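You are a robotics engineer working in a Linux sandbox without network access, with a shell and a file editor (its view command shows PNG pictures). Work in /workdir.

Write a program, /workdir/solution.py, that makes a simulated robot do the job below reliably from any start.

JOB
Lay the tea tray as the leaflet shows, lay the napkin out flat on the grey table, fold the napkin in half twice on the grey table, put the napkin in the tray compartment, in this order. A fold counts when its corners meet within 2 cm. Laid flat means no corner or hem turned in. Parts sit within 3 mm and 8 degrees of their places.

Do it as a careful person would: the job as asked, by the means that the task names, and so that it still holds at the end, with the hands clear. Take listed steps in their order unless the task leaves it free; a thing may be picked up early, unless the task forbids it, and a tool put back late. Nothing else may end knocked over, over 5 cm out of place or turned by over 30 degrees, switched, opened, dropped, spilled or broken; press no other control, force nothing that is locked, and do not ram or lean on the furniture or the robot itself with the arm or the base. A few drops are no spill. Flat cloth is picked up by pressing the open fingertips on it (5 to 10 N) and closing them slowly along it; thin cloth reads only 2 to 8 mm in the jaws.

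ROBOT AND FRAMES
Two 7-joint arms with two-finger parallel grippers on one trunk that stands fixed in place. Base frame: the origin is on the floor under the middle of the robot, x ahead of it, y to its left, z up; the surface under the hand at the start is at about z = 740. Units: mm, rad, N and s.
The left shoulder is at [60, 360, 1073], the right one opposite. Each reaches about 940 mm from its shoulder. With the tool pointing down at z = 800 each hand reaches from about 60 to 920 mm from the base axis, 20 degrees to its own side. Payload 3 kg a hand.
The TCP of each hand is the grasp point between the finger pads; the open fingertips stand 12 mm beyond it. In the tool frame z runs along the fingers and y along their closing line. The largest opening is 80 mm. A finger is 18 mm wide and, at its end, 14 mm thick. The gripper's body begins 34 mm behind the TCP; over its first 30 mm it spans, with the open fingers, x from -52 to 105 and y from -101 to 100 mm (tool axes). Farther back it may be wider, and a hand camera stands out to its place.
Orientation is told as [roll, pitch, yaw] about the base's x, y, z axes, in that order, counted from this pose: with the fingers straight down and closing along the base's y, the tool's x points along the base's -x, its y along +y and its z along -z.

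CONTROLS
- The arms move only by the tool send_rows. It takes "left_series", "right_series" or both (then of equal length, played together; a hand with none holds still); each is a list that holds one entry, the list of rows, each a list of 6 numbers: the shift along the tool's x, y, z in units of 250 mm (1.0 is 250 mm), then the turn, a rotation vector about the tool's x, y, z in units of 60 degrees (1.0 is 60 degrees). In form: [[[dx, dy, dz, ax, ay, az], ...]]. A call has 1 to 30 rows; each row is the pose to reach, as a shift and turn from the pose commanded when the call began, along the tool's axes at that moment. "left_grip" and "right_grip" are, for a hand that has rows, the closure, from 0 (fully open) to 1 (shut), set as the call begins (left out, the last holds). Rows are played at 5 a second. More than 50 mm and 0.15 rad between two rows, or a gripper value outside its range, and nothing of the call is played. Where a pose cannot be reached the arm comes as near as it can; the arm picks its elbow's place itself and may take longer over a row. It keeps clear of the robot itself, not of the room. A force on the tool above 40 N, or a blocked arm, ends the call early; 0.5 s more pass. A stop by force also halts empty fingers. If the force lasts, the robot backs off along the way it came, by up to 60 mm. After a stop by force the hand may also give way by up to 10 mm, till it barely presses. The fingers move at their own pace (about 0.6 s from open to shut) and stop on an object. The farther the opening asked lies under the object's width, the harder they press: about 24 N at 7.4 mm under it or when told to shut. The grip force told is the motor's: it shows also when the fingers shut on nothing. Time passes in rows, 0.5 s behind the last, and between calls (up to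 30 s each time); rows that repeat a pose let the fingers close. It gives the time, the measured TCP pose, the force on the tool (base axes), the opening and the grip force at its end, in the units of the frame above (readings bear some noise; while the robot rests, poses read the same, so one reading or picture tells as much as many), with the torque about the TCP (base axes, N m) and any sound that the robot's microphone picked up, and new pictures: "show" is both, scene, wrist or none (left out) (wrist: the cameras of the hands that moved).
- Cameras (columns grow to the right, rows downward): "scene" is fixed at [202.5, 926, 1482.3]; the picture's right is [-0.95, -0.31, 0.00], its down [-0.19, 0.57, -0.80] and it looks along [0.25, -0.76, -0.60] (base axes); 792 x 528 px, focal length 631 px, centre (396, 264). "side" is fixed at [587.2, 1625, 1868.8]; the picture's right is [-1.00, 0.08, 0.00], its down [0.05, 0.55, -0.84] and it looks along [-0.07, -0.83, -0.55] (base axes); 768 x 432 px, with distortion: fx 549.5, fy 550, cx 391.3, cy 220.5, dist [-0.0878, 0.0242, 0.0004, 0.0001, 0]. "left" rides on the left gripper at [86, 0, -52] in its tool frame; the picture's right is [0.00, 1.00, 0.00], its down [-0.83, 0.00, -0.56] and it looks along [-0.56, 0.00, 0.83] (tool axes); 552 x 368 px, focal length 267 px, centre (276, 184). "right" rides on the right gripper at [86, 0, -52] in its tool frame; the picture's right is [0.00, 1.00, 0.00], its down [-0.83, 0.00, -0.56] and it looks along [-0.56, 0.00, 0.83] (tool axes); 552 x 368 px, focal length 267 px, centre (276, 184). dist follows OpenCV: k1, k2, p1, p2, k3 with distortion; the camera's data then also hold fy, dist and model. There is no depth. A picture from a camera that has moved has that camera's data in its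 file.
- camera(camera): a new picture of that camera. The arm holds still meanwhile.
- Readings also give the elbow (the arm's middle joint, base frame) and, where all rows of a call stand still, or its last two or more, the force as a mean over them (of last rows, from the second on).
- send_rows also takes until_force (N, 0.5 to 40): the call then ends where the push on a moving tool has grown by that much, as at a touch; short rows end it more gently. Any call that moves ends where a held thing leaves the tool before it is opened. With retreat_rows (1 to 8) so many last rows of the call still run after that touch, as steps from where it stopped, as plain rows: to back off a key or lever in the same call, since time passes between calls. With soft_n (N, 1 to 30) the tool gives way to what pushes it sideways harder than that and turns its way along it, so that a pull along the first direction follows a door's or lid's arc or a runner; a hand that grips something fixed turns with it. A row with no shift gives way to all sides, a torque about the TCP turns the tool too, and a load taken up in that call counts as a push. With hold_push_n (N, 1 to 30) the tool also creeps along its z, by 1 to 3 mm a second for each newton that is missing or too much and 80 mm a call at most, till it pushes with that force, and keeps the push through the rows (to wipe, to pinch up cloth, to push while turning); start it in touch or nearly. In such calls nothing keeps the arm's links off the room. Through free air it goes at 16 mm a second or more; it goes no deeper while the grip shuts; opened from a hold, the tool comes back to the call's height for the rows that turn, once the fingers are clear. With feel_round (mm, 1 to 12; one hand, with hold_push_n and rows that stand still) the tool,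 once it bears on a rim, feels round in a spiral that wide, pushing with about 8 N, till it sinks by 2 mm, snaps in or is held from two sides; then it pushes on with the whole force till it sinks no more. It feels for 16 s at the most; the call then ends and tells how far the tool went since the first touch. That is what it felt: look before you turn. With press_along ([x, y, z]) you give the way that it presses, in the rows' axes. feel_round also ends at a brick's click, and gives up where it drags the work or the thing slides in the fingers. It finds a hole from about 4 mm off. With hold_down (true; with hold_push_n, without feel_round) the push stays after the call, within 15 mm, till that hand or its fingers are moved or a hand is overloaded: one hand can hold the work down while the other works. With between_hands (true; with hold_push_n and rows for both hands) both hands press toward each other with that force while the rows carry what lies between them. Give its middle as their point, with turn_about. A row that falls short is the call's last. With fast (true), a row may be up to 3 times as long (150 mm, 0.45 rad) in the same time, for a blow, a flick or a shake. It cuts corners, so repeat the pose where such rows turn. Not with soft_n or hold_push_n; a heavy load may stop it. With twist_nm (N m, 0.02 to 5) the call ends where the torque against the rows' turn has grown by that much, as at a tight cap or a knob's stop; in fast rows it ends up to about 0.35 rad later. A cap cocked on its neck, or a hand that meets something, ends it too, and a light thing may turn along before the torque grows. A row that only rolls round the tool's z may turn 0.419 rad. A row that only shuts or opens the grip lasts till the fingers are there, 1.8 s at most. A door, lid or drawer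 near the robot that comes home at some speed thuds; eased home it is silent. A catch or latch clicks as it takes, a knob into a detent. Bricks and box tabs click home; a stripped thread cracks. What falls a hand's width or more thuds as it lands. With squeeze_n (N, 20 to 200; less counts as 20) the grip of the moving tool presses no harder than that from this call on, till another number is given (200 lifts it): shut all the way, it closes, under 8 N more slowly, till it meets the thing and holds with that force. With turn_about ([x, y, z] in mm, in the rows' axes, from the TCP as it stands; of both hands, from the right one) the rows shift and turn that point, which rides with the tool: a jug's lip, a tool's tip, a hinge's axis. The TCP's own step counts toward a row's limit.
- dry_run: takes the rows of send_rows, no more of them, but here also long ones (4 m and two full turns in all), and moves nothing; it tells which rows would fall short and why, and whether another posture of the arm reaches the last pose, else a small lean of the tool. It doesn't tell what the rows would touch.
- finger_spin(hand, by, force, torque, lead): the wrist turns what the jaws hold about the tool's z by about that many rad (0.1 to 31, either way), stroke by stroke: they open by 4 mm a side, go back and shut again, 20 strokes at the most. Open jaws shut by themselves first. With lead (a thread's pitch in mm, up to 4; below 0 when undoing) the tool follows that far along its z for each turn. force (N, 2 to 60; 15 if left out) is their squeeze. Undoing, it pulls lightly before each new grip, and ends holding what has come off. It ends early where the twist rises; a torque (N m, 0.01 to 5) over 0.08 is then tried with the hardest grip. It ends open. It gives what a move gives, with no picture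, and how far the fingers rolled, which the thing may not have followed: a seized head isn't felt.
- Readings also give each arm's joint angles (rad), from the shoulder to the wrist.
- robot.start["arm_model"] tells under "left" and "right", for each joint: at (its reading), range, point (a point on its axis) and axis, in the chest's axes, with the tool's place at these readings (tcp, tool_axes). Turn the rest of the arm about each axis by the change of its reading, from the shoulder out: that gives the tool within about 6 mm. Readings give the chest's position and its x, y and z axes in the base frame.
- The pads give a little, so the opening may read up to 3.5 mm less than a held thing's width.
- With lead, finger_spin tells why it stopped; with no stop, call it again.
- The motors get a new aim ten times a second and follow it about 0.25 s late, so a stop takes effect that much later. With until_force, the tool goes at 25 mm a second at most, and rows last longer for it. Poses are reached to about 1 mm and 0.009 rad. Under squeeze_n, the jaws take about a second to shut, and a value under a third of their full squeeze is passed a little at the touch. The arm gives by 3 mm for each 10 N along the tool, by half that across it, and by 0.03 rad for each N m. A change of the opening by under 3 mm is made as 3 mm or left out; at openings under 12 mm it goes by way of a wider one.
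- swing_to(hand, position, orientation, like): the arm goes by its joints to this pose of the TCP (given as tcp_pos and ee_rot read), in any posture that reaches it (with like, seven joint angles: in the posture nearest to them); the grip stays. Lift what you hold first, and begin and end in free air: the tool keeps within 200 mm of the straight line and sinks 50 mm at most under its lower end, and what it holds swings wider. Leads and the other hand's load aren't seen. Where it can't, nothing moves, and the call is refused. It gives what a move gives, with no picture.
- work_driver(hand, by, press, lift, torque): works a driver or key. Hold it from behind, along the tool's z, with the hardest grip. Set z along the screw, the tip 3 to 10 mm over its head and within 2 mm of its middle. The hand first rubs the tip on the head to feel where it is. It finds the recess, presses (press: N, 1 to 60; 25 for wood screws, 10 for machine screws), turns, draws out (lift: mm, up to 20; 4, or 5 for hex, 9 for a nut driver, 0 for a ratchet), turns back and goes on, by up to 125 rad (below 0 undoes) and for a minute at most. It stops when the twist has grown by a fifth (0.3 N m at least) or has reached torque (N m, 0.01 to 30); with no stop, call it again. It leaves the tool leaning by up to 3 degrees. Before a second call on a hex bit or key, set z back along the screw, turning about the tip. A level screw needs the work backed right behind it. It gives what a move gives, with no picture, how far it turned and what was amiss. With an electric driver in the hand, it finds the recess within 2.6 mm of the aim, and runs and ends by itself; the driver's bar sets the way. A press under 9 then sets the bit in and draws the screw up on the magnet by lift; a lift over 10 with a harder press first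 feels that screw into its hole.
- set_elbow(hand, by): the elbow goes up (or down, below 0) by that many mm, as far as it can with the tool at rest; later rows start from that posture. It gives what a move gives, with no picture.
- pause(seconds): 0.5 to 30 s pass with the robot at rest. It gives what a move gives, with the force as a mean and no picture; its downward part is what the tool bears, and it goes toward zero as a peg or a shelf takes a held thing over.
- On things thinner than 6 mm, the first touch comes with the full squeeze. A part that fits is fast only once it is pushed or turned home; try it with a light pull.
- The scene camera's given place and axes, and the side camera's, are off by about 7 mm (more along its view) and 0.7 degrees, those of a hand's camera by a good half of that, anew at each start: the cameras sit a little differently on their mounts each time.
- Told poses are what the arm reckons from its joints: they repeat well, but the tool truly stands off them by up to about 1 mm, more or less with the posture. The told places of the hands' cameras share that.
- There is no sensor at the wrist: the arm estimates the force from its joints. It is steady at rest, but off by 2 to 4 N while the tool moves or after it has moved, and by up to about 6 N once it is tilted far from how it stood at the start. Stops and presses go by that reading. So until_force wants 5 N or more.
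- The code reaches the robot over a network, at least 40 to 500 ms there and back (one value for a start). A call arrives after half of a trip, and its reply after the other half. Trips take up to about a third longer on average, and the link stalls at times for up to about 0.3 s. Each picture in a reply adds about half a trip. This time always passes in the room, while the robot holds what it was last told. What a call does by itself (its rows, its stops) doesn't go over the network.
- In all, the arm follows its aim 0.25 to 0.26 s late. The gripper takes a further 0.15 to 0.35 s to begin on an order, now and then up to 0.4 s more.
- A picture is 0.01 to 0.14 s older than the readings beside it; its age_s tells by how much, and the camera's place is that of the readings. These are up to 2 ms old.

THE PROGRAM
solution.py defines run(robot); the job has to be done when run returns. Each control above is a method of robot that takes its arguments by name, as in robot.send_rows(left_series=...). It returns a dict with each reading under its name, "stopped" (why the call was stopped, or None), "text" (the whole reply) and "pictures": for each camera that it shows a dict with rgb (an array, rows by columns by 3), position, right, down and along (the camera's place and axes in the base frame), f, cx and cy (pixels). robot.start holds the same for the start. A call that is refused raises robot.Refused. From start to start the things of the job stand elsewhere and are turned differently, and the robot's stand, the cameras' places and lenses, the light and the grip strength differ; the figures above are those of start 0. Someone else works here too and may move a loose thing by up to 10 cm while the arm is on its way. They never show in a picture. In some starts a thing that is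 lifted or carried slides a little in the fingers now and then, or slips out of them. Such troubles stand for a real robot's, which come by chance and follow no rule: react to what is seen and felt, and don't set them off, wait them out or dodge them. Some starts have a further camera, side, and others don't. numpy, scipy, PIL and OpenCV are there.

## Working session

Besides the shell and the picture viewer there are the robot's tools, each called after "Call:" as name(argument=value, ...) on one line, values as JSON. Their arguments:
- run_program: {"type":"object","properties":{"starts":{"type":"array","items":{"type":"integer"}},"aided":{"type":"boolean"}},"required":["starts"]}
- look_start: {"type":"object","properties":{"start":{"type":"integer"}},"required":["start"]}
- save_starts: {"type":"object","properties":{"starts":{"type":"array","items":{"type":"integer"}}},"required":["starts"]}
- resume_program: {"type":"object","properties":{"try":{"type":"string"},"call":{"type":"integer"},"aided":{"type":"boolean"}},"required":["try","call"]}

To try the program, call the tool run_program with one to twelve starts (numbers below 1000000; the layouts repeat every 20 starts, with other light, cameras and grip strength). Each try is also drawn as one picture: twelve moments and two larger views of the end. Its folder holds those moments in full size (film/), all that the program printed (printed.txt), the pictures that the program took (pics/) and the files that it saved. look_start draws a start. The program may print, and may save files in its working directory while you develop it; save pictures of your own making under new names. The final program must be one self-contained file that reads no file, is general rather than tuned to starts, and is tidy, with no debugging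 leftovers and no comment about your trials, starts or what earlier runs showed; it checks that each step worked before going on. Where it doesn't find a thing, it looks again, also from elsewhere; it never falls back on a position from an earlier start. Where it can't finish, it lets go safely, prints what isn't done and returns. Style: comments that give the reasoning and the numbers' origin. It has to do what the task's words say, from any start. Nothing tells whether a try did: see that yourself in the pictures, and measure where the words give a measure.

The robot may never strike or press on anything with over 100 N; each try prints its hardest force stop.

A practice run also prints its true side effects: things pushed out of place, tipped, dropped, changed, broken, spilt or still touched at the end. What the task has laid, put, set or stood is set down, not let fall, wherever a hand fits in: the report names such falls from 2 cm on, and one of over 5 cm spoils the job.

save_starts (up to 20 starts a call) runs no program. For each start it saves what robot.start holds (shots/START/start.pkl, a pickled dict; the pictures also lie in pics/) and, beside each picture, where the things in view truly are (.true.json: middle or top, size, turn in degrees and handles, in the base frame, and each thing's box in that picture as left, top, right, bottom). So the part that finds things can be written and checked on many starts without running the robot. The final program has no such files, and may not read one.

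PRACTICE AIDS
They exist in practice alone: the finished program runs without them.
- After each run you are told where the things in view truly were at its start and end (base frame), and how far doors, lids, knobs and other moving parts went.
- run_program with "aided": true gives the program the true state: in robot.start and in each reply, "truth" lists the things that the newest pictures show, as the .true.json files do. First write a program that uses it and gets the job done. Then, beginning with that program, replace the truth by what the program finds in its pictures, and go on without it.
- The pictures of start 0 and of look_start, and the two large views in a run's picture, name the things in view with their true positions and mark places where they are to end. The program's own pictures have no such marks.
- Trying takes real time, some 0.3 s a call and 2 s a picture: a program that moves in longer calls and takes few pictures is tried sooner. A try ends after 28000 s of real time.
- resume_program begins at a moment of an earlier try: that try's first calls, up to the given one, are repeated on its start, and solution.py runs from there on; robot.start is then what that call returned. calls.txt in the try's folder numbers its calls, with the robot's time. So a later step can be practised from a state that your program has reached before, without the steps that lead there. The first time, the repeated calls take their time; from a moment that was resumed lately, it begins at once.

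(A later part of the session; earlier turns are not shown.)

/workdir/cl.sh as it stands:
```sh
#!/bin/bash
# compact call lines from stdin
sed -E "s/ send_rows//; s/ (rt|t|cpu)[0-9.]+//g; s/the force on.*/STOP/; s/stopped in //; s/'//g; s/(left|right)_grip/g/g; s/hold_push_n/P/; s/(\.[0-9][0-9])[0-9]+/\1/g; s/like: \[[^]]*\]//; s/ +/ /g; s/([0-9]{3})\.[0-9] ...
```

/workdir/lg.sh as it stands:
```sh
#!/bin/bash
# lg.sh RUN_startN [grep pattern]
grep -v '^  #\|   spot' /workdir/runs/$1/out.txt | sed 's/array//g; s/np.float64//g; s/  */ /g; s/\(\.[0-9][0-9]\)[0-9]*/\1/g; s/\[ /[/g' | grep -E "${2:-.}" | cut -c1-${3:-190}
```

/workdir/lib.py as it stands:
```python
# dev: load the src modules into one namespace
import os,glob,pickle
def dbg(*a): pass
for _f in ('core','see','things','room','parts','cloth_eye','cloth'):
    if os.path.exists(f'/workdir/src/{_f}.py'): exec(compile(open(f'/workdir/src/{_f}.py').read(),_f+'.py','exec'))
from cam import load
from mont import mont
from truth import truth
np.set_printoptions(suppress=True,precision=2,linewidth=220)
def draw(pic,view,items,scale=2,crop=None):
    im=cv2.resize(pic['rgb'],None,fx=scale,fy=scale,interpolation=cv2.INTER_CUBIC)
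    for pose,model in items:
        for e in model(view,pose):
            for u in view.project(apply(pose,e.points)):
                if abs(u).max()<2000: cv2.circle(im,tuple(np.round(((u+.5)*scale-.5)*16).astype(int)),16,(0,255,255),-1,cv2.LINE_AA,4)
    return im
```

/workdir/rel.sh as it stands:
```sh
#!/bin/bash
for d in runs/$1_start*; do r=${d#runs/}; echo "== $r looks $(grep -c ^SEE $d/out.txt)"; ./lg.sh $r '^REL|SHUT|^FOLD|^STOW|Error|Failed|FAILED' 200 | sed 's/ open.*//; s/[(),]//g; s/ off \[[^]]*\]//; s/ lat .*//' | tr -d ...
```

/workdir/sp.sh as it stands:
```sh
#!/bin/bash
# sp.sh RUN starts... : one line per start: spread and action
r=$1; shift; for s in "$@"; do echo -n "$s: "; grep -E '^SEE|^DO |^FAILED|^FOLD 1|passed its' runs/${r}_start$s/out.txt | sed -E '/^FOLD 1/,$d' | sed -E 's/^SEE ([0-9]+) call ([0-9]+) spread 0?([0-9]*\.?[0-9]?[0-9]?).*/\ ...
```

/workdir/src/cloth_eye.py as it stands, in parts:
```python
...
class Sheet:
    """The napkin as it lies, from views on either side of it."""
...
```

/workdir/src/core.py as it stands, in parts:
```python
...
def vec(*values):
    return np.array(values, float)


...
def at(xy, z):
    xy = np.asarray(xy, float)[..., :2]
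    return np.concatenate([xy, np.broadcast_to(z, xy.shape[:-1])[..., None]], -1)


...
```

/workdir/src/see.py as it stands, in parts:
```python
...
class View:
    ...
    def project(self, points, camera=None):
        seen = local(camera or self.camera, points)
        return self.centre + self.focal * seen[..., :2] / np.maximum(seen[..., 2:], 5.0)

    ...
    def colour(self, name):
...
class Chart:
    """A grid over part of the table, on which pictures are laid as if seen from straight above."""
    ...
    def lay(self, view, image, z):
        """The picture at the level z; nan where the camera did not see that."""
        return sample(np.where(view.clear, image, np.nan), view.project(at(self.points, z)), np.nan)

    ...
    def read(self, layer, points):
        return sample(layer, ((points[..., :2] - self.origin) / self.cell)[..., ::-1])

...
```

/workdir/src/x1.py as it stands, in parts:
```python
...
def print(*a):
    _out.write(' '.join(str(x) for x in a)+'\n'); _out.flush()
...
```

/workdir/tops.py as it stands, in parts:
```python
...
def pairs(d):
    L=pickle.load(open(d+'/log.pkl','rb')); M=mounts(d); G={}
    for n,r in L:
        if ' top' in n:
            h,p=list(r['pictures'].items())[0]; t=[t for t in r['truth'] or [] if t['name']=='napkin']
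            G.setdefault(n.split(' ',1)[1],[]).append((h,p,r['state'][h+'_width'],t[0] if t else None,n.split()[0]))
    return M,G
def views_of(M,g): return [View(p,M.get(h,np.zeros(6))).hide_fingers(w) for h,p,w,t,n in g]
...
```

```bash
cd /workdir && ./sp.sh 156 102 103 105 107 108 111 114 117 118 119; ./rel.sh 156 | cut -c1-330 | sed 's/np.float64//g'; for s in 102 103 118 119; do grep -h "STAGE" runs/156_start$s/out.txt; done
```

```text
102: .25 FAILED FAILED .25 13 .50 02 .61 12 .82 03 .9 01 .95 03 .95 scrape3 1.01 23 1.03 skim0 1.03 tweak0 .98 pleat11 1.04 pleat01 1.03 turn 1.01 square 1.04 pleat00.65 1.02 skim0 1.02 turn 1.02 pleat00.35 1.03 tweak0 1 pleat10.65 1.03 pleat01 1.03 
103: .25 .25 23 .47 02 .65 03 .77 01 .80 pleat11 ! .80 03 .82 pleat10.65 .83 pleat10.35 .85 unfurl1 .76 03 .82 scrape3 .85 skim1 .75 pleat00.65 .79 turn .52 02 .69 pleat00.35 .82 pleat11 .83 skim3 .83 unfurl3 .76 tweak1 .76 pleat01 .81 turn .82 scrape4 .90 scrape3 1.02 turn .90 tweak2 .9 square 
105: .24 .24 23 .46 02 .61 13 .80 03 ! .85 01 .96 scrape3 1.02 23 1.03 skim0 1.03 square 1.05 tweak0 1.02 03 1.05 
107: .23 .24 .24 2 .31 02 .43 13 .49 03 ! ! ! .62 01 .96 scrape3 1.02 23 1.04 
108: .24 FAILED FAILED FAILED .24 03 .45 02 .68 12 .91 scrape3 1.04 23 1.05 square 1.07 
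111: .24 .24 13 .46 02 .51 13 .67 01 ! .72 23 .76 12 .78 03 .80 13 .79 scrape4 .96 skim1 .96 skim2 .94 unfurl2 .92 03 1.03 
114: .27 .27 23 .39 02 .58 01 ! ! ! .73 03 .84 pleat01 .90 01 1.02 23 1.05 square ! 1.06 
117: .26 FAILED FAILED FAILED .26 13 .6 02 .75 12 .82 scrape4 1.01 23 1.04 01 1.03 
118: .28 FAILED .28 02 .40 13 .71 12 .87 03 .88 scrape3 1.04 23 1.04 skim0 1.04 tweak1 1.01 pleat11 1.02 tweak0 1.01 pleat01 1.02 pleat10.65 1.01 pleat00.35 1.03 pleat10.35 1.01 turn 1.01 skim7 1.01 unfurl7 .98 skim1 .98 pleat11 1.01 pleat00.65 .99 unfurl0 .90 pleat01 .95 turn .95 13 .95 scrape5 .99 skim0 .99 tweak0 .98 turn .86 pleat10.65 .93 tow 
119: .26 FAILED .26 13 .42 02 .54 12 .64 01 .82 23 .88 scrape3 1.01 tweak7 1.01 unfurl7 FAILED 1.01 pleat10.65 ! .98 03 1.01 pleat11 .99 pleat10.35 .99 turn .73 scrape5 .75 02 .82 pleat01 .82 pleat00.65 .84 unfurl0 .80 turn .66 pleat00.35 .73 skim1 .74 skim5 .79 skim7 .79 skim3 .79 pleat11 .86 tweak0 .84 pleat10.65 .83 scrape5 
== 156_start102 looks 26
FAILED it is not where the fingers came to take it FAILED it is not where the fingers came to take it 
F 1 lean [0.13 0.13] -1.1 0 0 20 40 SHUT0 [-163 -156 162 159] SHUT [r l] w [4.4 5.1] draw [16 14 -18 -21] REL1 [-8 5] [-6 5] 
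F 2 lean [0.36 0.0] len 139 SHUT0 [-166 158 163 -161] SHUT [r l] w [2.4 2.4] draw [16 -41 -34 16] REL back [12 -26 -7 21] side [2 13 3 -18] max 57 top 760 REL back [9 -17 -2 10] side [2 12 2 -15] max 39 top 759  if _tm.time-s.t0>2580: raise RuntimeErrordev time cap RuntimeError: dev time cap 
== 156_start103 looks 28
 if _tm.time-s.t0>2580: raise RuntimeErrordev time cap RuntimeError: dev time cap 
== 156_start105 looks 18
F 1 lean [0.0 0.13] -1.1 0 0 20 40 SHUT0 [163 164 -160 -159] SHUT [r l] w [1.8 1.8] draw [-19 -20 17 16] REL1 [3 -23] [6 2] 
F 2 lean [0.36 0.0] len 141 SHUT0 [162 -162 -160 138] SHUT [r l] w [2.4 2.4] draw [-22 20 24 -20] REL back [5 9 1 -15] side [-2 -7 1 8] max 29 top 768 REL back [6 9 -1 -14] side [-2 -7 1 8] max 28 top 769 REL back [5 10 0 -15] side [-1 -7 0 8] max 30 top 768 
S True right [443.3 36.2] [492.6 -223.2] REL back [3 3 -2 -5] side [0 -6 1 5] max 13 top 768 
== 156_start107 looks 14
F 1 lean [0.5 0.13] -1.16 0 0 20 40 SHUT0 [165 158 -160 -162] SHUT [r l] w [5.2 7.3] draw [-21 -16 15 17] REL1 [8 -5] [6 -1] 
F 2 lean [0.36 0.0] len 139 SHUT0 [164 -159 -160 159] SHUT [r l] w [2.9 2.8] draw [-25 22 25 -25] REL back [11 10 7 -29] side [1 -3 5 -3] max 40 top 765 REL back [11 9 5 -26] side [1 -3 4 -2] max 37 top 766 
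S False left [446.9 268.4] [450.7 -165.6] REL back [10 7 4 -22] side [-1 -1 8 -6] max 32 top 783 
== 156_start108 looks 13
FAILED it does not go into its seat FAILED it is not where the fingers came to take it FAILED it slipped out of the fingers 
F 1 lean [0.28 0.13] -1.16 0 0 20 30 SHUT0 [165 165 -158 -158] SHUT [r l] w [4.2 2.6] draw [-20 -20 16 16] REL1 [5 -6] [5 -2] 
F 2 lean [0.28 0.0] len 142 SHUT0 [167 -158 -160 161] SHUT [r l] w [2.9 2.9] draw [-33 26 27 -28] REL back [3 4 3 -9] side [-2 -3 2 3] max 15 top 756 REL back [4 1 1 -6] side [-2 -5 2 4] max 13 top 755 REL back [5 2 0 -7] side [-1 -4 2 4] max 13 top 755 
S True right [412.6 -5.1] [490.8 -376.2] REL back [3 1 -3 -2] side [1 -3 1 1] max 10 top 769 
== 156_start110 looks 2
FAILED it slipped out of the fingers FAILED it slipped out of the fingers FAILED the right hand does not get to its goal FAILED the right hand does not get to its goal FAILED the right hand does not get to its goal FAILED the right hand does not get to its goal FAILED the right hand does not get to its goal FAILED the right hand
== 156_start111 looks 20
F 1 lean [0.13 0.13] -1.1 0 0 20 40 SHUT0 [163 160 -155 -157] SHUT [r l] w [6.5 2.9] draw [-18 -19 12 14] REL1 [4 -2] [6 1] 
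F 2 lean [0.36 0.0] len 140 SHUT0 [163 -159 -158 161] SHUT [r l] w [2.5 2.9] draw [-26 21 24 -26] REL back [1 1 6 -8] side [0 -1 -1 2] max 14 top 762 REL back [4 2 0 -6] side [0 0 -1 1] max 10 top 761 REL back [3 1 3 -7] side [0 0 -2 2] max 11 top 760 
S True right [482.6 112.2] [570.1 -180.3] REL back [2 0 -2 0] side [1 0 1 -2] max 6 top 765 
== 156_start114 looks 15
F 1 lean [0.0 0.13] -1.1 0 0 20 40 SHUT0 [167 159 -155 -158] SHUT [r l] w [1.9 6.5] draw [-23 -19 13 16] REL1 [4 -5] [4 0] 
F 2 lean [0.36 0.0] len 140 SHUT0 [165 -160 -161 160] SHUT [r l] w [2.7 2.5] draw [-29 20 24 -29] REL back [4 10 1 -14] side [1 -8 2 5] max 27 top 765 REL back [4 8 -2 -12] side [0 -8 2 4] max 24 top 764 REL back [4 9 -2 -11] side [0 -8 2 5] max 24 top 764 
S True right [473.2 56.4] [405.4 -229.4] REL back [0 4 0 -4] side [2 -6 5 -1] max 12 top 764 
== 156_start116 looks 1
FAILED it is not where the fingers came to take it FAILED it is not where the fingers came to take it FAILED it is not where the fingers came to take it FAILED it is not where the fingers came to take it FAILED it is not where the fingers came to take it FAILED it is not where the fingers came to take it FAILED it is not where t
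== 156_start117 looks 13
FAILED it slipped out of the fingers FAILED it does not go into its seat FAILED it is not where the fingers came to take it 
F 1 lean [0.0 0.0] -1.1 0 0 20 15 SHUT0 [160 160 -162 -154] SHUT [r l] w [5.0 4.6] draw [-16 -20 17 14] REL1 [8 -2] [7 -4] 
F 2 lean [0.28 0.0] len 140 SHUT0 [162 -159 -163 159] SHUT [r l] w [2.8 2.8] draw [-28 26 30 -28] REL back [4 3 3 -10] side [-5 -2 4 2] max 15 top 757 REL back [4 5 -1 -8] side [-5 -2 6 1] max 13 top 761 REL back [4 4 -1 -8] side [-4 -2 5 2] max 13 top 762 
S True right [390.2 -27.5] [426.7 -378.4] REL back [5 2 -6 -1] side [-3 -2 6 -1] max 14 top 767 
== 156_start118 looks 31
FAILED the right hand does not get to its goal  if _tm.time-s.t0>2580: raise RuntimeErrordev time cap RuntimeError: dev time cap 
== 156_start119 looks 29
FAILED it is not where the fingers came to take it FAILED the fingers have missed the napkin  if _tm.time-s.t0>2580: raise RuntimeErrordev time cap RuntimeError: dev time cap 
STAGE laid 278
STAGE laid 275
STAGE laid 294
STAGE laid 288
```

```bash
cd /workdir && for s in 110 116; do echo == $s; awk '/CHECK lid/{f=1} f' runs/156_start$s/out.txt | grep -E "^(INSPECT|PLAN|NEAR|FAILED|NO CL)" | sed 's/np.float64//g; s/array//g; s/\([0-9]\.[0-9][0-9]\)[0-9]*/\1/g' | cut -c1-130 | head -22; done; awk '/CHECK lid/{f=1} f' runs/156_start110/out.txt | awk '/^PLAN/{f=1} f' | head -14 | ./cl.sh 230
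```

```text
== 110
INSPECT left saucer 0.90 @[299 299 755] err[ 0.2 -1.3  0.8] t20.1/21
PLAN saucer ('right', None) 7.78 ((2.84), ([-0.4,  0. ]), (0.73))
FAILED the right hand does not get to its goal
INSPECT left saucer 0.87 @[299 299 755] err[ 0.2 -1.5  0.6] t20.2/21
PLAN saucer ('right', None) -12.2 ((2.83), ([-0.4,  0. ]), (0.72))
FAILED the right hand does not get to its goal
INSPECT left saucer 0.89 @[299 299 755] err[ 0.1 -1.4  1.3] t20.4/21
PLAN saucer ('right', None) -32.2 ((2.83), ([-0.4,  0. ]), (0.72))
FAILED the right hand does not get to its goal
INSPECT left saucer 0.89 @[299 299 755] err[ 0.2 -1.2  0.6] t20.2/21
PLAN saucer ('right', None) -52.2 ((2.83), ([-0.4,  0. ]), (0.72))
FAILED the right hand does not get to its goal
INSPECT left saucer 0.89 @[299 299 755] err[ 0.2 -1.3  1.4] t20.6/21
PLAN saucer ('right', None) -72.2 ((2.82), ([-0.4,  0. ]), (0.71))
FAILED the right hand does not get to its goal
INSPECT left saucer 0.88 @[299 299 755] err[ 0.4 -1.3  0.7] t20.1/21
PLAN saucer ('right', None) -92.2 ((2.84), ([-0.4,  0. ]), (0.73))
FAILED the right hand does not get to its goal
INSPECT left saucer 0.87 @[299 299 755] err[ 0.2 -1.3  0.7] t20.2/21
PLAN saucer ('right', None) -112.2 ((2.85), ([-0.4,  0. ]), (0.73))
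FAILED the right hand does not get to its goal
INSPECT left saucer 0.90 @[299 299 755] err[ 0.3 -1.3  1.2] t20.3/21
== 116
INSPECT left saucer 0.88 @[337 408 764] err[-1.6 -0.6 10.9] t165.3/16
PLAN saucer ('left', ([390.,  50., 740.])) -34.3 ((-1.51), ([-0.2,  0.6]), (1.30))
NEAR 50 0.47 [ 0.6 -2.3 -0.6]
NEAR 0 0.39 [-0.2  0.3 -0.6]
NEAR 0 0.17 [0.3 0.8 0.7]
FAILED it is not where the fingers came to take it
INSPECT left saucer 0.87 @[337 408 764] err[-1.9 -1.  11.2] t161.9/16
PLAN saucer ('left', ([390.,  50., 740.])) -32.9 ((-2.40), ([0.4, 0.3]), (1.88))
NEAR 50 0.31 [6.2 3.9 1.9]
FAILED it is not where the fingers came to take it
INSPECT left saucer 0.85 @[337 408 765] err[-2.1 -0.6 11.6] t161.8/16
PLAN saucer ('left', ([390.,  50., 740.])) -32.9 ((-2.41), ([0.4, 0.3]), (1.89))
NEAR 50 0.40 [9.4 4.8 2.8]
FAILED it is not where the fingers came to take it
INSPECT left saucer 0.87 @[337 408 764] err[-2.1 -0.9 11.2] t162.3/16
PLAN saucer ('left', ([390.,  50., 740.])) -32.8 ((-2.41), ([0.4, 0.3]), (1.89))
NEAR 50 0.25 [4.5 2.1 1.2]
FAILED it is not where the fingers came to take it
INSPECT left saucer 0.85 @[337 408 765] err[-2.1 -0.9 11.6] t160.9/16
PLAN saucer ('left', ([390.,  50., 740.])) -32 ((-2.47), ([0.4, 0.2]), (1.93))
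NEAR 50 0.21 [6.  2.5 1.8]
FAILED it is not where the fingers came to take it
PLAN saucer (right, None) 7.78 (np.float64(2.84), array([-0.4, 0. ]), np.float64(0.73))
 #237 swing_to {hand: left, } L[552,420,1088.6][-0.0,0.59,-0.0] w79.9 F[-0.7,-0.5,-1.1] 
 #238 swing_to REFUSED it found no way there; nothing moved
 #239 {g: 0.0} R[262,283,878.3][-0.1,0.3,2.75] w79.7 F[2.4,0.0,-1.2] {right hand out of reach, approached as far as the arm can: row 25 (row 25: the arm would meet the other arm; short by 19.0 mm and 0.08 rad)} 
 #240 {g: 0.0} R[262,282,890.6][-0.1,0.3,2.75] w79.7 F[1.3,-0.6,0.6] 
 #241 swing_to REFUSED it found no way there; nothing moved
 #242 {g: 0.0} R[258,293,879.6][-0.1,0.32,2.8] w79.7 F[1.3,1.0,-1.4] {right hand out of reach, approached as far as the arm can: row 3 (row 3: the arm would meet the other arm; short by 10.0 mm and 0.03 rad)} 
 #243 {g: 0.0} R[264,312,882.1][-0.1,0.32,2.8] w79.7 F[1.9,0.3,-0.2] {right hand out of reach, approached as far as the arm can: row 1 (row 1: the arm would meet the other arm; short by 20.0 mm and 0.0 rad)} 
 #244 swing_to REFUSED it found no way there; nothing moved
 #245 {g: 0.0} R[258,304,875.6][-0.1,0.34,2.81] w79.7 F[1.6,1.1,-0.5] {right hand out of reach, approached as far as the arm can: row 3 (row 3: the arm would meet the other arm; short by 6.0 mm and 0.01 rad)} 
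FAILED the right hand does not get to its goal
 #246 {g: 0.0} R[258,304,889.9][-0.1,0.33,2.81] w79.7 F[1.5,0.4,-0.5] 
 #247 swing_to {hand: right, } R[551,-290,1088.9][0.0,0.6,-0.0] w79.7 F[-0.7,0.8,-1.4] 
 #248 camera {camera: left} 
```

```bash
cd /workdir && for s in 105 107 108 111 114 117; do echo == $s; awk '/^KNOCK/{f=1} f' runs/156_start$s/out.txt | grep -E "^(PIC|NAP|SWIVEL|SHAPE)" | sed 's/ open.*//; s/\]\] .*/]]/' | cut -c1-110; done; sed -n '/^def settle/,$p' src/things.py; python3 tops.py 156 102 103 118 119 "8:16" 0.4 8 | tail -1
```

```text
== 105
NAP [[515, -11, 741], [518, -5, 744], [509, -14, 746], [496, -22, 741]]
SHAPE 2 [169.2 169.4] 0.946
SWIVEL 2.1 None
NAP [[448, 167, 741], [440, 168, 744], [452, 164, 746], [467, 156, 741]]
PIC lift w 3.3 REL back [8, 7, -6, -10] side [0, -8, -2, 10] max 25 top 791
PIC hang w 3.3 REL back [7, 7, -5, -10] side [0, -8, -2, 10] max 25 top 798
PIC xopen w 79.2 REL back [3, 3, -1, -5] side [0, -6, 1, 4] max 13 top 768
NAP [[601, -151, 750], [595, -150, 753], [600, -156, 755], [603, -160, 749]]
== 107
NAP [[532, 174, 741], [530, 178, 744], [526, 171, 743], [495, 174, 741]]
SHAPE 2 [161.2 167.1] 0.974
PIC lift w 6.8 REL back [12, 9, 5, -26] side [1, -4, 4, -1] max 38 top 794
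PIC hang w 6.8 HANG [104, 97, 100, 110]
PIC xopen w 79.5 REL back [10, 8, 4, -22] side [0, -1, 7, -5] max 32 top 784
NAP [[370, -241, 749], [370, -238, 750], [361, -235, 749], [374, -209, 749]]
== 108
NAP [[505, -79, 741], [502, -76, 748], [501, -83, 750], [494, -84, 741]]
SHAPE 2 [164.7 167. ] 0.981
SWIVEL 0.6 None
NAP [[541, -25, 741], [537, -24, 748], [539, -30, 750], [534, -35, 741]]
PIC lift w 4.0 REL back [7, 1, -5, -2] side [0, -5, -1, 6] max 16 top 797
PIC hang w 3.6 REL back [6, 0, -6, -1] side [-1, -5, 0, 6] max 15 top 803
PIC xopen w 78.4 REL back [4, 2, -4, -1] side [1, -4, 1, 2] max 12 top 769
NAP [[402, -286, 749], [404, -290, 757], [408, -285, 757], [407, -285, 749]]
== 111
NAP [[555, 59, 741], [553, 59, 742], [551, 60, 743], [545, 57, 741]]
SHAPE 2 [161.8 166.4] 0.97
SWIVEL 1.8 None
NAP [[533, 227, 741], [533, 225, 742], [531, 226, 743], [538, 218, 741]]
PIC lift w 5.0 REL back [4, 3, -1, -7] side [3, 0, -8, 5] max 15 top 792
PIC hang w 3.8 REL back [4, 3, -1, -7] side [3, 0, -8, 5] max 15 top 799
PIC xopen w 77.8 REL back [2, -1, -2, 0] side [1, -1, 2, -2] max 7 top 765
NAP [[581, -56, 750], [581, -58, 751], [583, -59, 753], [579, -59, 749]]
== 114
NAP [[546, 6, 741], [550, 14, 744], [540, 4, 744], [530, 2, 741]]
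SHAPE 2 [166.2 169.1] 0.96
SWIVEL 1.8 None
NAP [[526, 178, 741], [517, 181, 744], [529, 173, 744], [534, 164, 741]]
PIC lift w 3.8 REL back [5, 9, -3, -11] side [2, -7, 0, 5] max 24 top 792
PIC hang w 3.8 REL back [6, 8, -3, -10] side [2, -7, 0, 5] max 22 top 799
PIC xopen w 80.0 REL back [1, 4, 0, -4] side [2, -6, 6, -2] max 13 top 764
NAP [[531, -226, 750], [529, -218, 752], [533, -229, 754], [526, -227, 749]]
== 117
NAP [[474, -71, 741], [475, -74, 743], [470, -82, 743], [463, -78, 741]]
SHAPE 2 [167.5 168. ] 0.976
SWIVEL 1.5 None
NAP [[467, 76, 741], [469, 76, 743], [476, 71, 743], [473, 64, 741]]
PIC lift w 6.2 REL back [6, 5, -4, -6] side [-4, -2, 3, 2] max 13 top 795
PIC hang w 6.2 REL back [6, 5, -4, -6] side [-5, -2, 4, 3] max 14 top 798
PIC xopen w 79.8 REL back [4, 3, -5, -1] side [-4, -2, 6, 0] max 14 top 767
NAP [[459, -254, 749], [461, -256, 752], [471, -261, 751], [463, -259, 749]]
def settle(views, part, guesses, ground):
    """Fits the part from each guess; gives the best (likeness, pose). ground(points) is the height of what is under them."""
    scale = np.mean([view.focal / norm(view.camera.p - guesses[0].p) for view in views])  # px a mm

    def fitted(guess, freedom=FREE):
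        pose = fit(views, guess, part.edges, freedom, (3 + 4 * scale, 2 + 2 * scale, 3, 2))
        points = apply(pose, part.points)
        # A disc has the same outline either way up, but the wrong way up it would float.
        gap = abs(np.min(points[:, 2] - ground(points)))
        return likeness(views, pose, part) * np.interp(gap, (3, 9), (1, 0.8)) * (0.93 if pose.R[2, 2] < -0.3 else 1), pose

    score, pose = max(map(fitted, guesses), key=first)
    if part is TEAPOT:  # spout and handle stand out equally far
        score, pose = max((score, pose), fitted(nudged(pose, vec(0, 0, 0, 0, 0, np.pi))), key=first)
    if score < 0.85:
        tips = [compose(pose, Pose(part.middle - R @ part.middle, R)) for R in map(tipped, circle(0.22, 0, 6))]
        score, pose = max((score, pose), *map(fitted, tips), key=first)
    if tilt_of(pose) < 0.35:
        # A small tilt hardly shows from above, so it has to fit clearly better than none.
        level_score, level = fitted(upright(part, pose), UPRIGHT)
        if level_score > (0.9 if len(views) > 1 else 0.8) * score:
            return level_score, level
    return score, pose


def recognise(views, part, spot, ground):
    """The best (likeness, pose) of the part within 20 mm of a spot on the table."""
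    guesses = []
    scale = np.mean([view.focal / norm(view.camera.p - at(spot, TABLE)) for view in views])
    for R in rest_attitudes(part):
        pose = Pose(at(spot - (R @ part.middle)[:2], ground(spot) - (part.points @ R[2]).min()), R)
        guesses.append(scan(views, pose, part.edges, grid((20, 20), 4), over=2 + 4 * scale))
    return settle(views, part, [pose for _, pose in guesses[:1] + sorted(guesses[1:], key=first)[-6:]], ground)


def find_part(views, part, chart, allowed, ground):
    """Tries the spots where the part's colour gathers, the strongest first."""
    share = chart.share(views, part.colour, TABLE + BOARD_TOP + part.middle[2]) * allowed
    # A patch about 50 mm across counts for more than a wide area, such as a shadow.
    evidence = ndimage.gaussian_filter(share, 15 / chart.cell) - 0.8 * ndimage.gaussian_filter(share, 45 / chart.cell)
    best = (0.0, None)
    for _ in range(5):
        spot = chart.points[np.unravel_index(evidence.argmax(), evidence.shape)]
        if evidence.max() < 0.1 or best[0] > 0.7:
            break
        evidence[norm(chart.points - spot) < 45] = 0
        near = sorted((view for view in views if view.shows(at(spot + circle(25, 0, 8)[:, :2], TABLE + 25)).mean() > 0.4),
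                      key=lambda view: norm(view.camera.p - at(spot, TABLE)))[:3]
        if near:
            best = max(best, recognise(near, part, spot, ground), key=first)
            dbg("   spot", part.name, spot, best[0])
    return best
Traceback (most recent call last):
  File "/workdir/tops.py", line 25, in <module>
    for tag,g in eval('list(G.items())['+sel+']'):
                 ~~~~^^^^^^^^^^^^^^^^^^^^^^^^^^^^
  File "<string>", line 1, in <module>
IndexError: list index out of range
```

```bash
cd /workdir && cat tops.py; for s in 102 118 119; do echo == $s; grep -E "^(FLAWS|DO|NAP)" runs/156_start$s/out.txt | sed 's/np.int64//' | awk '/scrape/{f=1} f' | head -17 | cut -c1-125; done
```

```text
# tops.py RUN [starts] [sel] [scale] : ortho pictures of the napkin at every 'top' look -> v/a.jpg
import sys,re
exec(open('/workdir/lib.py').read())
def mounts(d):
    m={}
    for l in open(d+'/out.txt'):
        if l.startswith('MOUNT'):
            m[l.split()[1]]=np.array([float(x) for x in re.search(r'\[(.*?)\]',l).group(1).split()])/[1,1,1,57,57,57]
    return m
def pairs(d):
    L=pickle.load(open(d+'/log.pkl','rb')); M=mounts(d); G={}
    for n,r in L:
        if ' top' in n:
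            h,p=list(r['pictures'].items())[0]; t=[t for t in r['truth'] or [] if t['name']=='napkin']
            G.setdefault(n.split(' ',1)[1],[]).append((h,p,r['state'][h+'_width'],t[0] if t else None,n.split()[0]))
    return M,G
def views_of(M,g): return [View(p,M.get(h,np.zeros(6))).hide_fingers(w) for h,p,w,t,n in g]
if __name__=='__main__':
    run=sys.argv[1]; D=sorted(glob.glob(f'/workdir/runs/{run}_start*'),key=lambda d:int(d.split('start')[1]))
    if len(sys.argv)>2 and sys.argv[2]: D=[f'/workdir/runs/{run}_start{s}' for s in sys.argv[2].split(',')]
    sel=sys.argv[3] if len(sys.argv)>3 and sys.argv[3] else ':'; sc=float(sys.argv[4]) if len(sys.argv)>4 else 0.55
    rows=[]
    for d in D:
        M,G=pairs(d); row=[]
        for tag,g in eval('list(G.items())['+sel+']'):
            V=views_of(M,g); t=g[0][3] or g[-1][3]
            big=Chart(vec(500,50),vec(300,450),6.); m=big.points[big.share(V,'yellow',741)>.9]
            mid=np.median(m,0) if len(m) else vec(450,100)
            if t: mid=(vec(*t['corners']).mean(0))[:2] if 'corners' in t else vec(*t['centre'])[:2]
            ch=Chart(mid,vec(215,215),1/sc); ims=[]
            for v in V:
                px=v.project(at(ch.points,741)).astype(np.float32); ims.append(cv2.remap(v.picture['rgb'],px[...,0],px[...,1],cv2.INTER_CUBIC))
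            im=np.ascontiguousarray(np.clip(ims[-1]*(150/np.percentile(ims[-1][...,2],85)),0,255).astype(np.uint8)[::-1,::-1]); N=int(430*sc); im=im[:N,:N].copy()
            if t:
                for k,c in enumerate(t['own_corners']):
                    u=((mid-c[:2]+215)*sc)[::-1].astype(int); cv2.circle(im,tuple(u),2,(255,0,0),-1); cv2.putText(im,str(k)+('^%d'%(c[2]-741) if c[2]>744 else ''),tuple(u+3),0,.35,(200,0,0),1)
            cv2.putText(im,d.split('start')[1]+g[-1][4]+' '+tag[3:]+(' %.2f'%t['lies_open'] if t else ''),(2,11),0,.4,(0,255,255),1)
            row.append(im)
        rows.append(row)
    cols=int(sys.argv[5]) if len(sys.argv)>5 else 0
    if cols: f=sum(rows,[]); rows=[f[i:i+cols] for i in range(0,len(f),cols)]
    n=max(map(len,rows)); z=np.zeros((N,N,3),np.uint8)
    cv2.imwrite('/workdir/v/a.jpg',np.vstack([np.hstack(r+[z]*(n-len(r))) for r in rows])[...,::-1],[1,88])
== 102
DO scrape 3 37.2 ['right'] [([473.0, 154.0], [-173.0, 0.0])]
NAP [[388, -52, 741], [377, 265, 741], [694, 280, 747], [707, -21, 741]] 0.95 756.0 [317.2 317.4 301.3 320.5] 
FLAWS [(10, 2, 694, 89), (9, 2, 695, 95), (8, 0, 667, 274)] 14
DO drag (2, 3) 27.3 ['left', 'right'] [([399.0, -41.0], [-7.0, -21.0]), ([692.0, -15.0], [2.0, -50.0])]
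NAP [[381, -71, 741], [397, 247, 741], [713, 243, 747], [705, -74, 741]] 0.96 749.0 [318.4 316.1 317.2 324. ] 
FLAWS [(17, 10, 696, 93), (14, 8, 698, 84), (10, 4, 702, 81)] 9
DO skim 0 23.5 ['left'] [([657.0, 94.0], [70.0, -1.0])]
NAP [[381, -71, 741], [397, 247, 741], [713, 243, 747], [705, -74, 741]] 0.96 749.0 [318.4 316.1 317.2 324. ] 
FLAWS [(17, 11, 696, 89), (14, 6, 699, 83)] 6
DO tweak 0 16.5 ['left'] [([670.0, 88.0], [0.0, 0.0])]
NAP [[388, -73, 741], [405, 248, 741], [721, 222, 747], [710, -61, 741]] 0.92 757.0 [321.4 317.1 283.3 322.2] 
FLAWS [(8, 28, 688, 220), (7, 27, 685, 221), (5, 25, 676, 223)] 92
DO drag ('pleat', (1), 1) 24 ['left', 'right'] [([686.0, 210.0], [1.0, 19.0]), ([677.0, -54.0], [-1.0, -19.0])]
NAP [[386, -72, 741], [404, 246, 741], [722, 241, 748], [708, -79, 741]] 0.97 748.0 [318.5 318.1 320.4 322.1] 
FLAWS [(27, 21, 692, 91), (0, 21, 400, 99), (16, 12, 703, 82)] 9
DO drag ('pleat', (0), 1) 20.5 ['left', 'right'] [([686.0, 78.0], [15.0, -0.0]), ([412.0, 96.0], [-15.0, 0.0])]
NAP [[387, -70, 741], [403, 246, 741], [721, 237, 747], [708, -77, 741]] 0.97 750.0 [316.4 318.2 314.3 321.1] 
== 118
DO scrape 3 38.8 ['right'] [([476.0, 131.0], [-179.0, 0.0])]
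NAP [[365, -56, 741], [373, 263, 741], [695, 249, 754], [689, -53, 741]] 0.97 755.0 [319.1 322.6 302.3 324. ] 
FLAWS [(14, 0, 692, 248), (12, 0, 680, 250), (12, 0, 668, 250)] 17
DO drag (2, 3) 15.9 ['left', 'right'] [([378.0, -44.0], [8.0, -26.0]), ([676.0, -43.0], [9.0, -26.0])]
NAP [[372, -82, 741], [378, 240, 741], [699, 228, 753], [696, -79, 741]] 0.97 755.0 [322.1 321.4 307.2 324. ] 
FLAWS [(14, 0, 696, 227), (13, 0, 684, 228), (12, 0, 675, 229)] 35
DO skim 0 20 ['left'] [([650.0, 53.0], [70.0, -1.0])]
NAP [[372, -82, 741], [378, 240, 741], [699, 228, 753], [696, -79, 741]] 0.97 755.0 [322.1 321.4 307.2 324. ] 
FLAWS [(15, 0, 690, 227), (13, 0, 684, 228), (12, 0, 672, 229)] 34
DO tweak 1 15.5 ['left'] [([675.0, 201.0], [0.0, 0.0])]
NAP [[376, -78, 741], [388, 244, 741], [687, 233, 752], [701, -68, 741]] 0.95 753.0 [322.2 299.4 301.5 325.2] 
FLAWS [(-6, 93, 675, 147), (-12, 88, 664, 152), (35, 83, 653, 158)] 87
DO drag ('pleat', (1), 1) 56.5 ['left', 'right'] [([675.0, 148.0], [0.0, 25.0]), ([672.0, -61.0], [-0.0, -25.0])]
NAP [[391, -77, 741], [376, 243, 741], [685, 256, 752], [712, -44, 741]] 0.96 754.0 [320.4 309.5 301.4 322.7] 
FLAWS [(19, 13, 687, 61), (18, 11, 688, 64), (17, 10, 689, 46)] 41
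DO tweak 0 17.8 ['left'] [([661.0, 58.0], [0.0, -0.0])]
NAP [[405, -81, 741], [380, 240, 741], [694, 251, 753], [720, -39, 741]] 0.94 755.0 [322.  314.4 291.4 317.8] 
== 119
DO scrape 3 38.2 ['right'] [([472.0, 162.0], [-172.0, 0.0])]
NAP [[352, -18, 741], [369, 302, 741], [691, 297, 742], [656, 30, 741]] 0.94 757.0 [320.5 322.  269.3 307.8] 
FLAWS [(29, 0, 662, 5), (27, 23, 626, 5), (27, 0, 656, 2)] 36
DO tweak 7 22.8 ['left'] [([644.0, 31.0], [0.0, -0.0])]
NAP [[355, -21, 741], [369, 300, 741], [693, 292, 742], [652, 26, 741]] 0.95 754.0 [321.3 324.1 269.1 300.7] 
FLAWS [(32, 0, 665, 3), (27, 20, 629, 0), (26, 19, 620, 0)] 45
DO unfurl 7 22.9 ['left'] [([632.0, 27.0], [0.0, 0.0])]
NAP [[351, -22, 741], [383, 298, 741], [704, 277, 742], [655, 12, 741]] 0.95 754.0 [321.6 321.7 269.5 305.9] 
FLAWS [(1, 156, 667, 120), (-6, 149, 657, 114), (-8, 143, 646, 108)] 112
DO drag ('pleat', (1), 0.65) 84.5 ['right', 'left'] [([621.0, 93.0], [-2.0, -25.0]), ([633.0, 277.0], [2.0, 25.0])]
NAP [[349, -21, 741], [403, 297, 741], [717, 243, 742], [649, -11, 741]] 0.93 756.0 [322.6 318.6 262.9 300.2] 
FLAWS [(33, 0, 655, -37), (31, 0, 646, -38), (28, 24, 628, -37)] 75
DO drag (0, 3) 26.8 ['left', 'right'] [([703.0, 233.0], [6.0, 63.0]), ([656.0, -26.0], [31.0, 41.0])]
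NAP [[377, -8, 741], [399, 311, 741], [719, 296, 742], [683, 29, 741]] 0.95 755.0 [319.8 320.4 269.4 308.2] 
FLAWS [(-7, 92, 676, 80), (40, 88, 665, 76), (36, 82, 654, 71)] 102
DO drag ('pleat', (1), 1) 56 ['right', 'left'] [([677.0, 81.0], [-1.0, -25.0]), ([689.0, 290.0], [1.0, 25.0])]
NAP [[381, -6, 741], [404, 315, 741], [721, 282, 742], [683, 25, 741]] 0.94 754.0 [321.8 318.7 259.8 303.6] 
```

```bash
cd /workdir && python3 tops.py 156 102,103,118,119 "5:15" 0.7 5
```

```text
(no output)
```

View /workdir/v/a.jpg

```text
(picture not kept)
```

```bash
cd /workdir && cat > /tmp/m1.py <<'E'
exec(open('/workdir/tops.py').read().split("if __name__")[0])
rows=[]
for st,k in ((102,9),(118,7),(118,9),(119,9)):
    d=f'/workdir/runs/156_start{st}'; M,G=pairs(d); g=list(G.values())[k]; V=views_of(M,g)
    pl=[l for l in open(d+'/out.txt') if l.startswith('PLACE')][-1]; pl=vec(*map(float,re.search(r'\[(.*?)\]',pl).group(1).split()))
    s=Sheet(V,pl); ch=Chart(s.middle+vec(110,0),vec(100,195),1.); row=[]
    for v in V:
        px=v.project(at(ch.points,741)).astype(np.float32); im=cv2.remap(v.picture['rgb'],px[...,0],px[...,1],cv2.INTER_CUBIC)
        y=ch.lay(v,v.colour('yellow'),741); im[np.isnan(y)]=im[np.isnan(y)]//2+np.uint8([0,0,120])
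        m=y>.5; im[m&~ndimage.binary_erosion(m)]=(0,255,0); m=s.chart.read(s.mask,ch.points)>.5; im[m&~ndimage.binary_erosion(m)]=(255,0,0)
        row.append(im[::-1,::-1])
    rows.append(np.hstack(row)); print(st,pl,s.tips.round().tolist())
cv2.imwrite('/workdir/v/a.jpg',np.vstack(rows)[...,::-1],[1,92])
E
python3 /tmp/m1.py; sed -n '/def hide_fingers/,/^$/p; /def colour/,/^$/p; /def shows/,/^$/p' src/see.py; grep -h "^DO drag turn" runs/156_start1{02,03,18,19}/out.txt runs/151*/out.txt | cut -c1-150; ./sp.sh 151 72 73 75 80 81 86 87 89 91
```

```text
102 [546.  86.] [[714.0, 241.0], [399.0, 245.0], [384.0, -66.0], [703.0, -74.0]]
118 [540.  80.] [[699.0, 228.0], [381.0, 238.0], [376.0, -79.0], [697.0, -78.0]]
118 [540.  80.] [[703.0, 95.0], [391.0, 242.0], [381.0, -75.0], [701.0, -68.0]]
119 [534. 158.] [[704.0, 276.0], [385.0, 297.0], [356.0, -19.0], [699.0, 176.0]]
    def hide_fingers(self, opening):
        tip = box((-9.5, 9.5), (0, 14.5), (-6.5, 12))
        shank = np.vstack([box((-9.5, 9.5), (4, 14.5), [-6]), box((-11, 11), (8, 27), (-22, -45))])
        for piece, side in itertools.product((tip, shank), (-1, 1)):
            self.hide(apply(self.tool, (piece + vec(0, opening / 2, 0)) * vec(1, side, 1)))
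        return self

    def shows(self, points):
        return sample(self.clear, self.project(points)) > 0.99

    def colour(self, name):
        if name == "green":
            return self.clear & (self.greenness > 0.09)
        if name == "grey":
            return self.clear & (self.saturation < 0.27) & (self.greenness < 0.07)
        if name == "black":
            surround = cv2.morphologyEx(self.channels[DARK], cv2.MORPH_OPEN, np.ones((201, 201), np.uint8))
            usual = np.percentile(self.channels[DARK], 35)  # glare must not make the table beside it count as black
            return self.colour("grey") & (self.channels[DARK] > 0.6 * np.maximum(surround, usual))
        if name == "steel":
            # Steel mirrors the grey table and shows only by its sharp lights and darks.
            contrast = cv2.morphologyEx(np.log(self.channels[LIGHT]), cv2.MORPH_GRADIENT, disc(3))
            return grown(self.colour("grey"), -5) & (contrast > 0.25)
        low, high, least = {"clay": (-0.2, 0.32, 0.28), "wood": (0.32, 0.55, 0.27), "yellow": (0.55, 0.95, 0.3)}[name]
        tinted = self.clear & (self.hue > low) & (self.hue < high)
        mask = tinted & (self.saturation > least)
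        if name == "yellow":  # where two pale stripes cross, the napkin's saturation is down to 0.12
            mask |= tinted & grown(mask, 6) & (self.saturation > np.maximum(0.35 * cv2.dilate(self.saturation, disc(2)), 0.07))
        return mask

DO drag turn 14.2 ['left', 'right'] [([669.0, 197.0], [-226.0, 0.0]), ([443.0, -30.0], [226.0, -0.0])]
DO drag turn 25 ['left', 'right'] [([665.0, 188.0], [-226.0, 0.0]), ([439.0, -39.0], [226.0, -0.0])]
DO drag turn 39.3 ['left'] [([559.0, 220.0], [-0.0, -0.0])]
DO drag turn 67.5 ['left', 'right'] [([586.0, 266.0], [-134.0, 0.0]), ([427.0, 107.0], [184.0, -0.0])]
DO drag turn 48.8 ['right', 'left'] [([586.0, 100.0], [-184.0, -0.0]), ([426.0, 259.0], [134.0, 0.0])]
DO drag turn 48.8 ['right', 'left'] [([664.0, -1.0], [-226.0, -0.0]), ([437.0, 225.0], [226.0, 0.0])]
DO drag turn 50.8 ['right', 'left'] [([692.0, -20.0], [-226.0, -0.0]), ([466.0, 207.0], [226.0, 0.0])]
DO drag turn 60.8 ['right', 'left'] [([658.0, -30.0], [-184.0, 0.0]), ([453.0, 175.0], [226.0, 0.0])]
DO drag turn 34 ['left', 'right'] [([639.0, 223.0], [-184.0, 0.0]), ([480.0, 64.0], [134.0, 0.0])]
DO drag turn 66.7 ['left'] [([573.0, 127.0], [-0.0, 0.0])]
DO drag turn 21.3 ['left', 'right'] [([676.0, 218.0], [-226.0, 0.0]), ([471.0, 13.0], [184.0, -0.0])]
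DO drag turn 48 ['left', 'right'] [([603.0, 215.0], [-134.0, -0.0]), ([444.0, 56.0], [184.0, -0.0])]
DO drag turn 32.1 ['left', 'right'] [([612.0, 227.0], [-184.0, -0.0]), ([428.0, 43.0], [184.0, -0.0])]
DO drag turn 25 ['left', 'right'] [([612.0, 287.0], [-184.0, 0.0]), ([407.0, 82.0], [226.0, -0.0])]
72: .23 .24 .24 01 .43 02 .58 13 .74 02 .75 23 .79 01 .87 scrape3 1.02 23 1.05 square 1.06 
73: .25 .26 02 .41 13 .75 01 .88 scrape3 1.04 23 1.05 
75: .28 .27 FAILED FAILED .27 13 .47 12 .69 02 .81 01 .88 03 .90 scrape3 1.03 23 1.05 skim1 1.05 square 1.07 
80: .27 .27 2 .31 01 .51 13 .67 02 .80 12 .85 23 .94 scrape5 1.02 01 1.03 skim5 1.04 square 1.06 
81: .27 .27 2 .35 02 .59 12 .74 01 .95 skim1 .96 skim0 .96 tweak1 .93 pleat01 .96 tweak0 .94 turn .93 skim3 .94 skim2 .94 scrape3 .98 tweak2 .90 pleat00.65 .96 turn .92 scrape4 1.02 23 1.05 square 1.06 
86: .27 FAILED .27 1 .30 13 .42 01 .53 02 .52 01 .67 23 .80 pleat11 .84 03 .89 23 .93 unfurl1 .84 pleat10.65 .89 unfurl7 .81 pleat11 .83 skim2 .84 turn .84 scrape3 .98 skim0 .99 tweak1 .98 skim3 1.03 23 1.04 square 1.06 
87: .23 .25 FAILED FAILED FAILED FAILED .24 13 .29 0 .40 03 .49 02 .62 01 .78 23 .88 scrape4 1.03 pleat11 1.04 03 1.05 1 1.05 23 1.05 01 1.05 23 1.05 1 1.05 3 1.05 01 1.05 03 1.05 23 1.05 01 1.05 03 1.05 23 1.05 1 1.05 3 1.05 01 1.05 23 1.06 3 1.06 03 1.06 23 1.06 1 1.05 01 1.05 23 1.06 03 1.06 1 1.06 3 1.05 23 1.05 
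89: .26 .29 FAILED .29 0 .40 01 .60 12 .91 13 1 square ! 1.03 
91: .24 FAILED .24 02 .38 13 .55 12 .66 03 .77 01 ! .80 scrape4 ! ! ! ! .46 23 .52 02 .65 03 .95 skim1 .95 unfurl1 .90 pleat11 .94 tweak1 .94 pleat10.65 .97 turn .96 scrape3 .97 scrape5 .88 pleat01 .86 pleat00.65 ! .80 pleat00.35 ! .76 23 ! ! ! ! .82 skim5 .82 scrape4 .77 01 ! ! ! ! .89 skim4 .90 unfurl4 .80 skim3 .80 unfurl3 .74 02 .87 unfurl5 .84 scrape5 .81 pleat01 .79 pleat00.65 ! .75 pleat00.35 .75 scrape3 .67 
```

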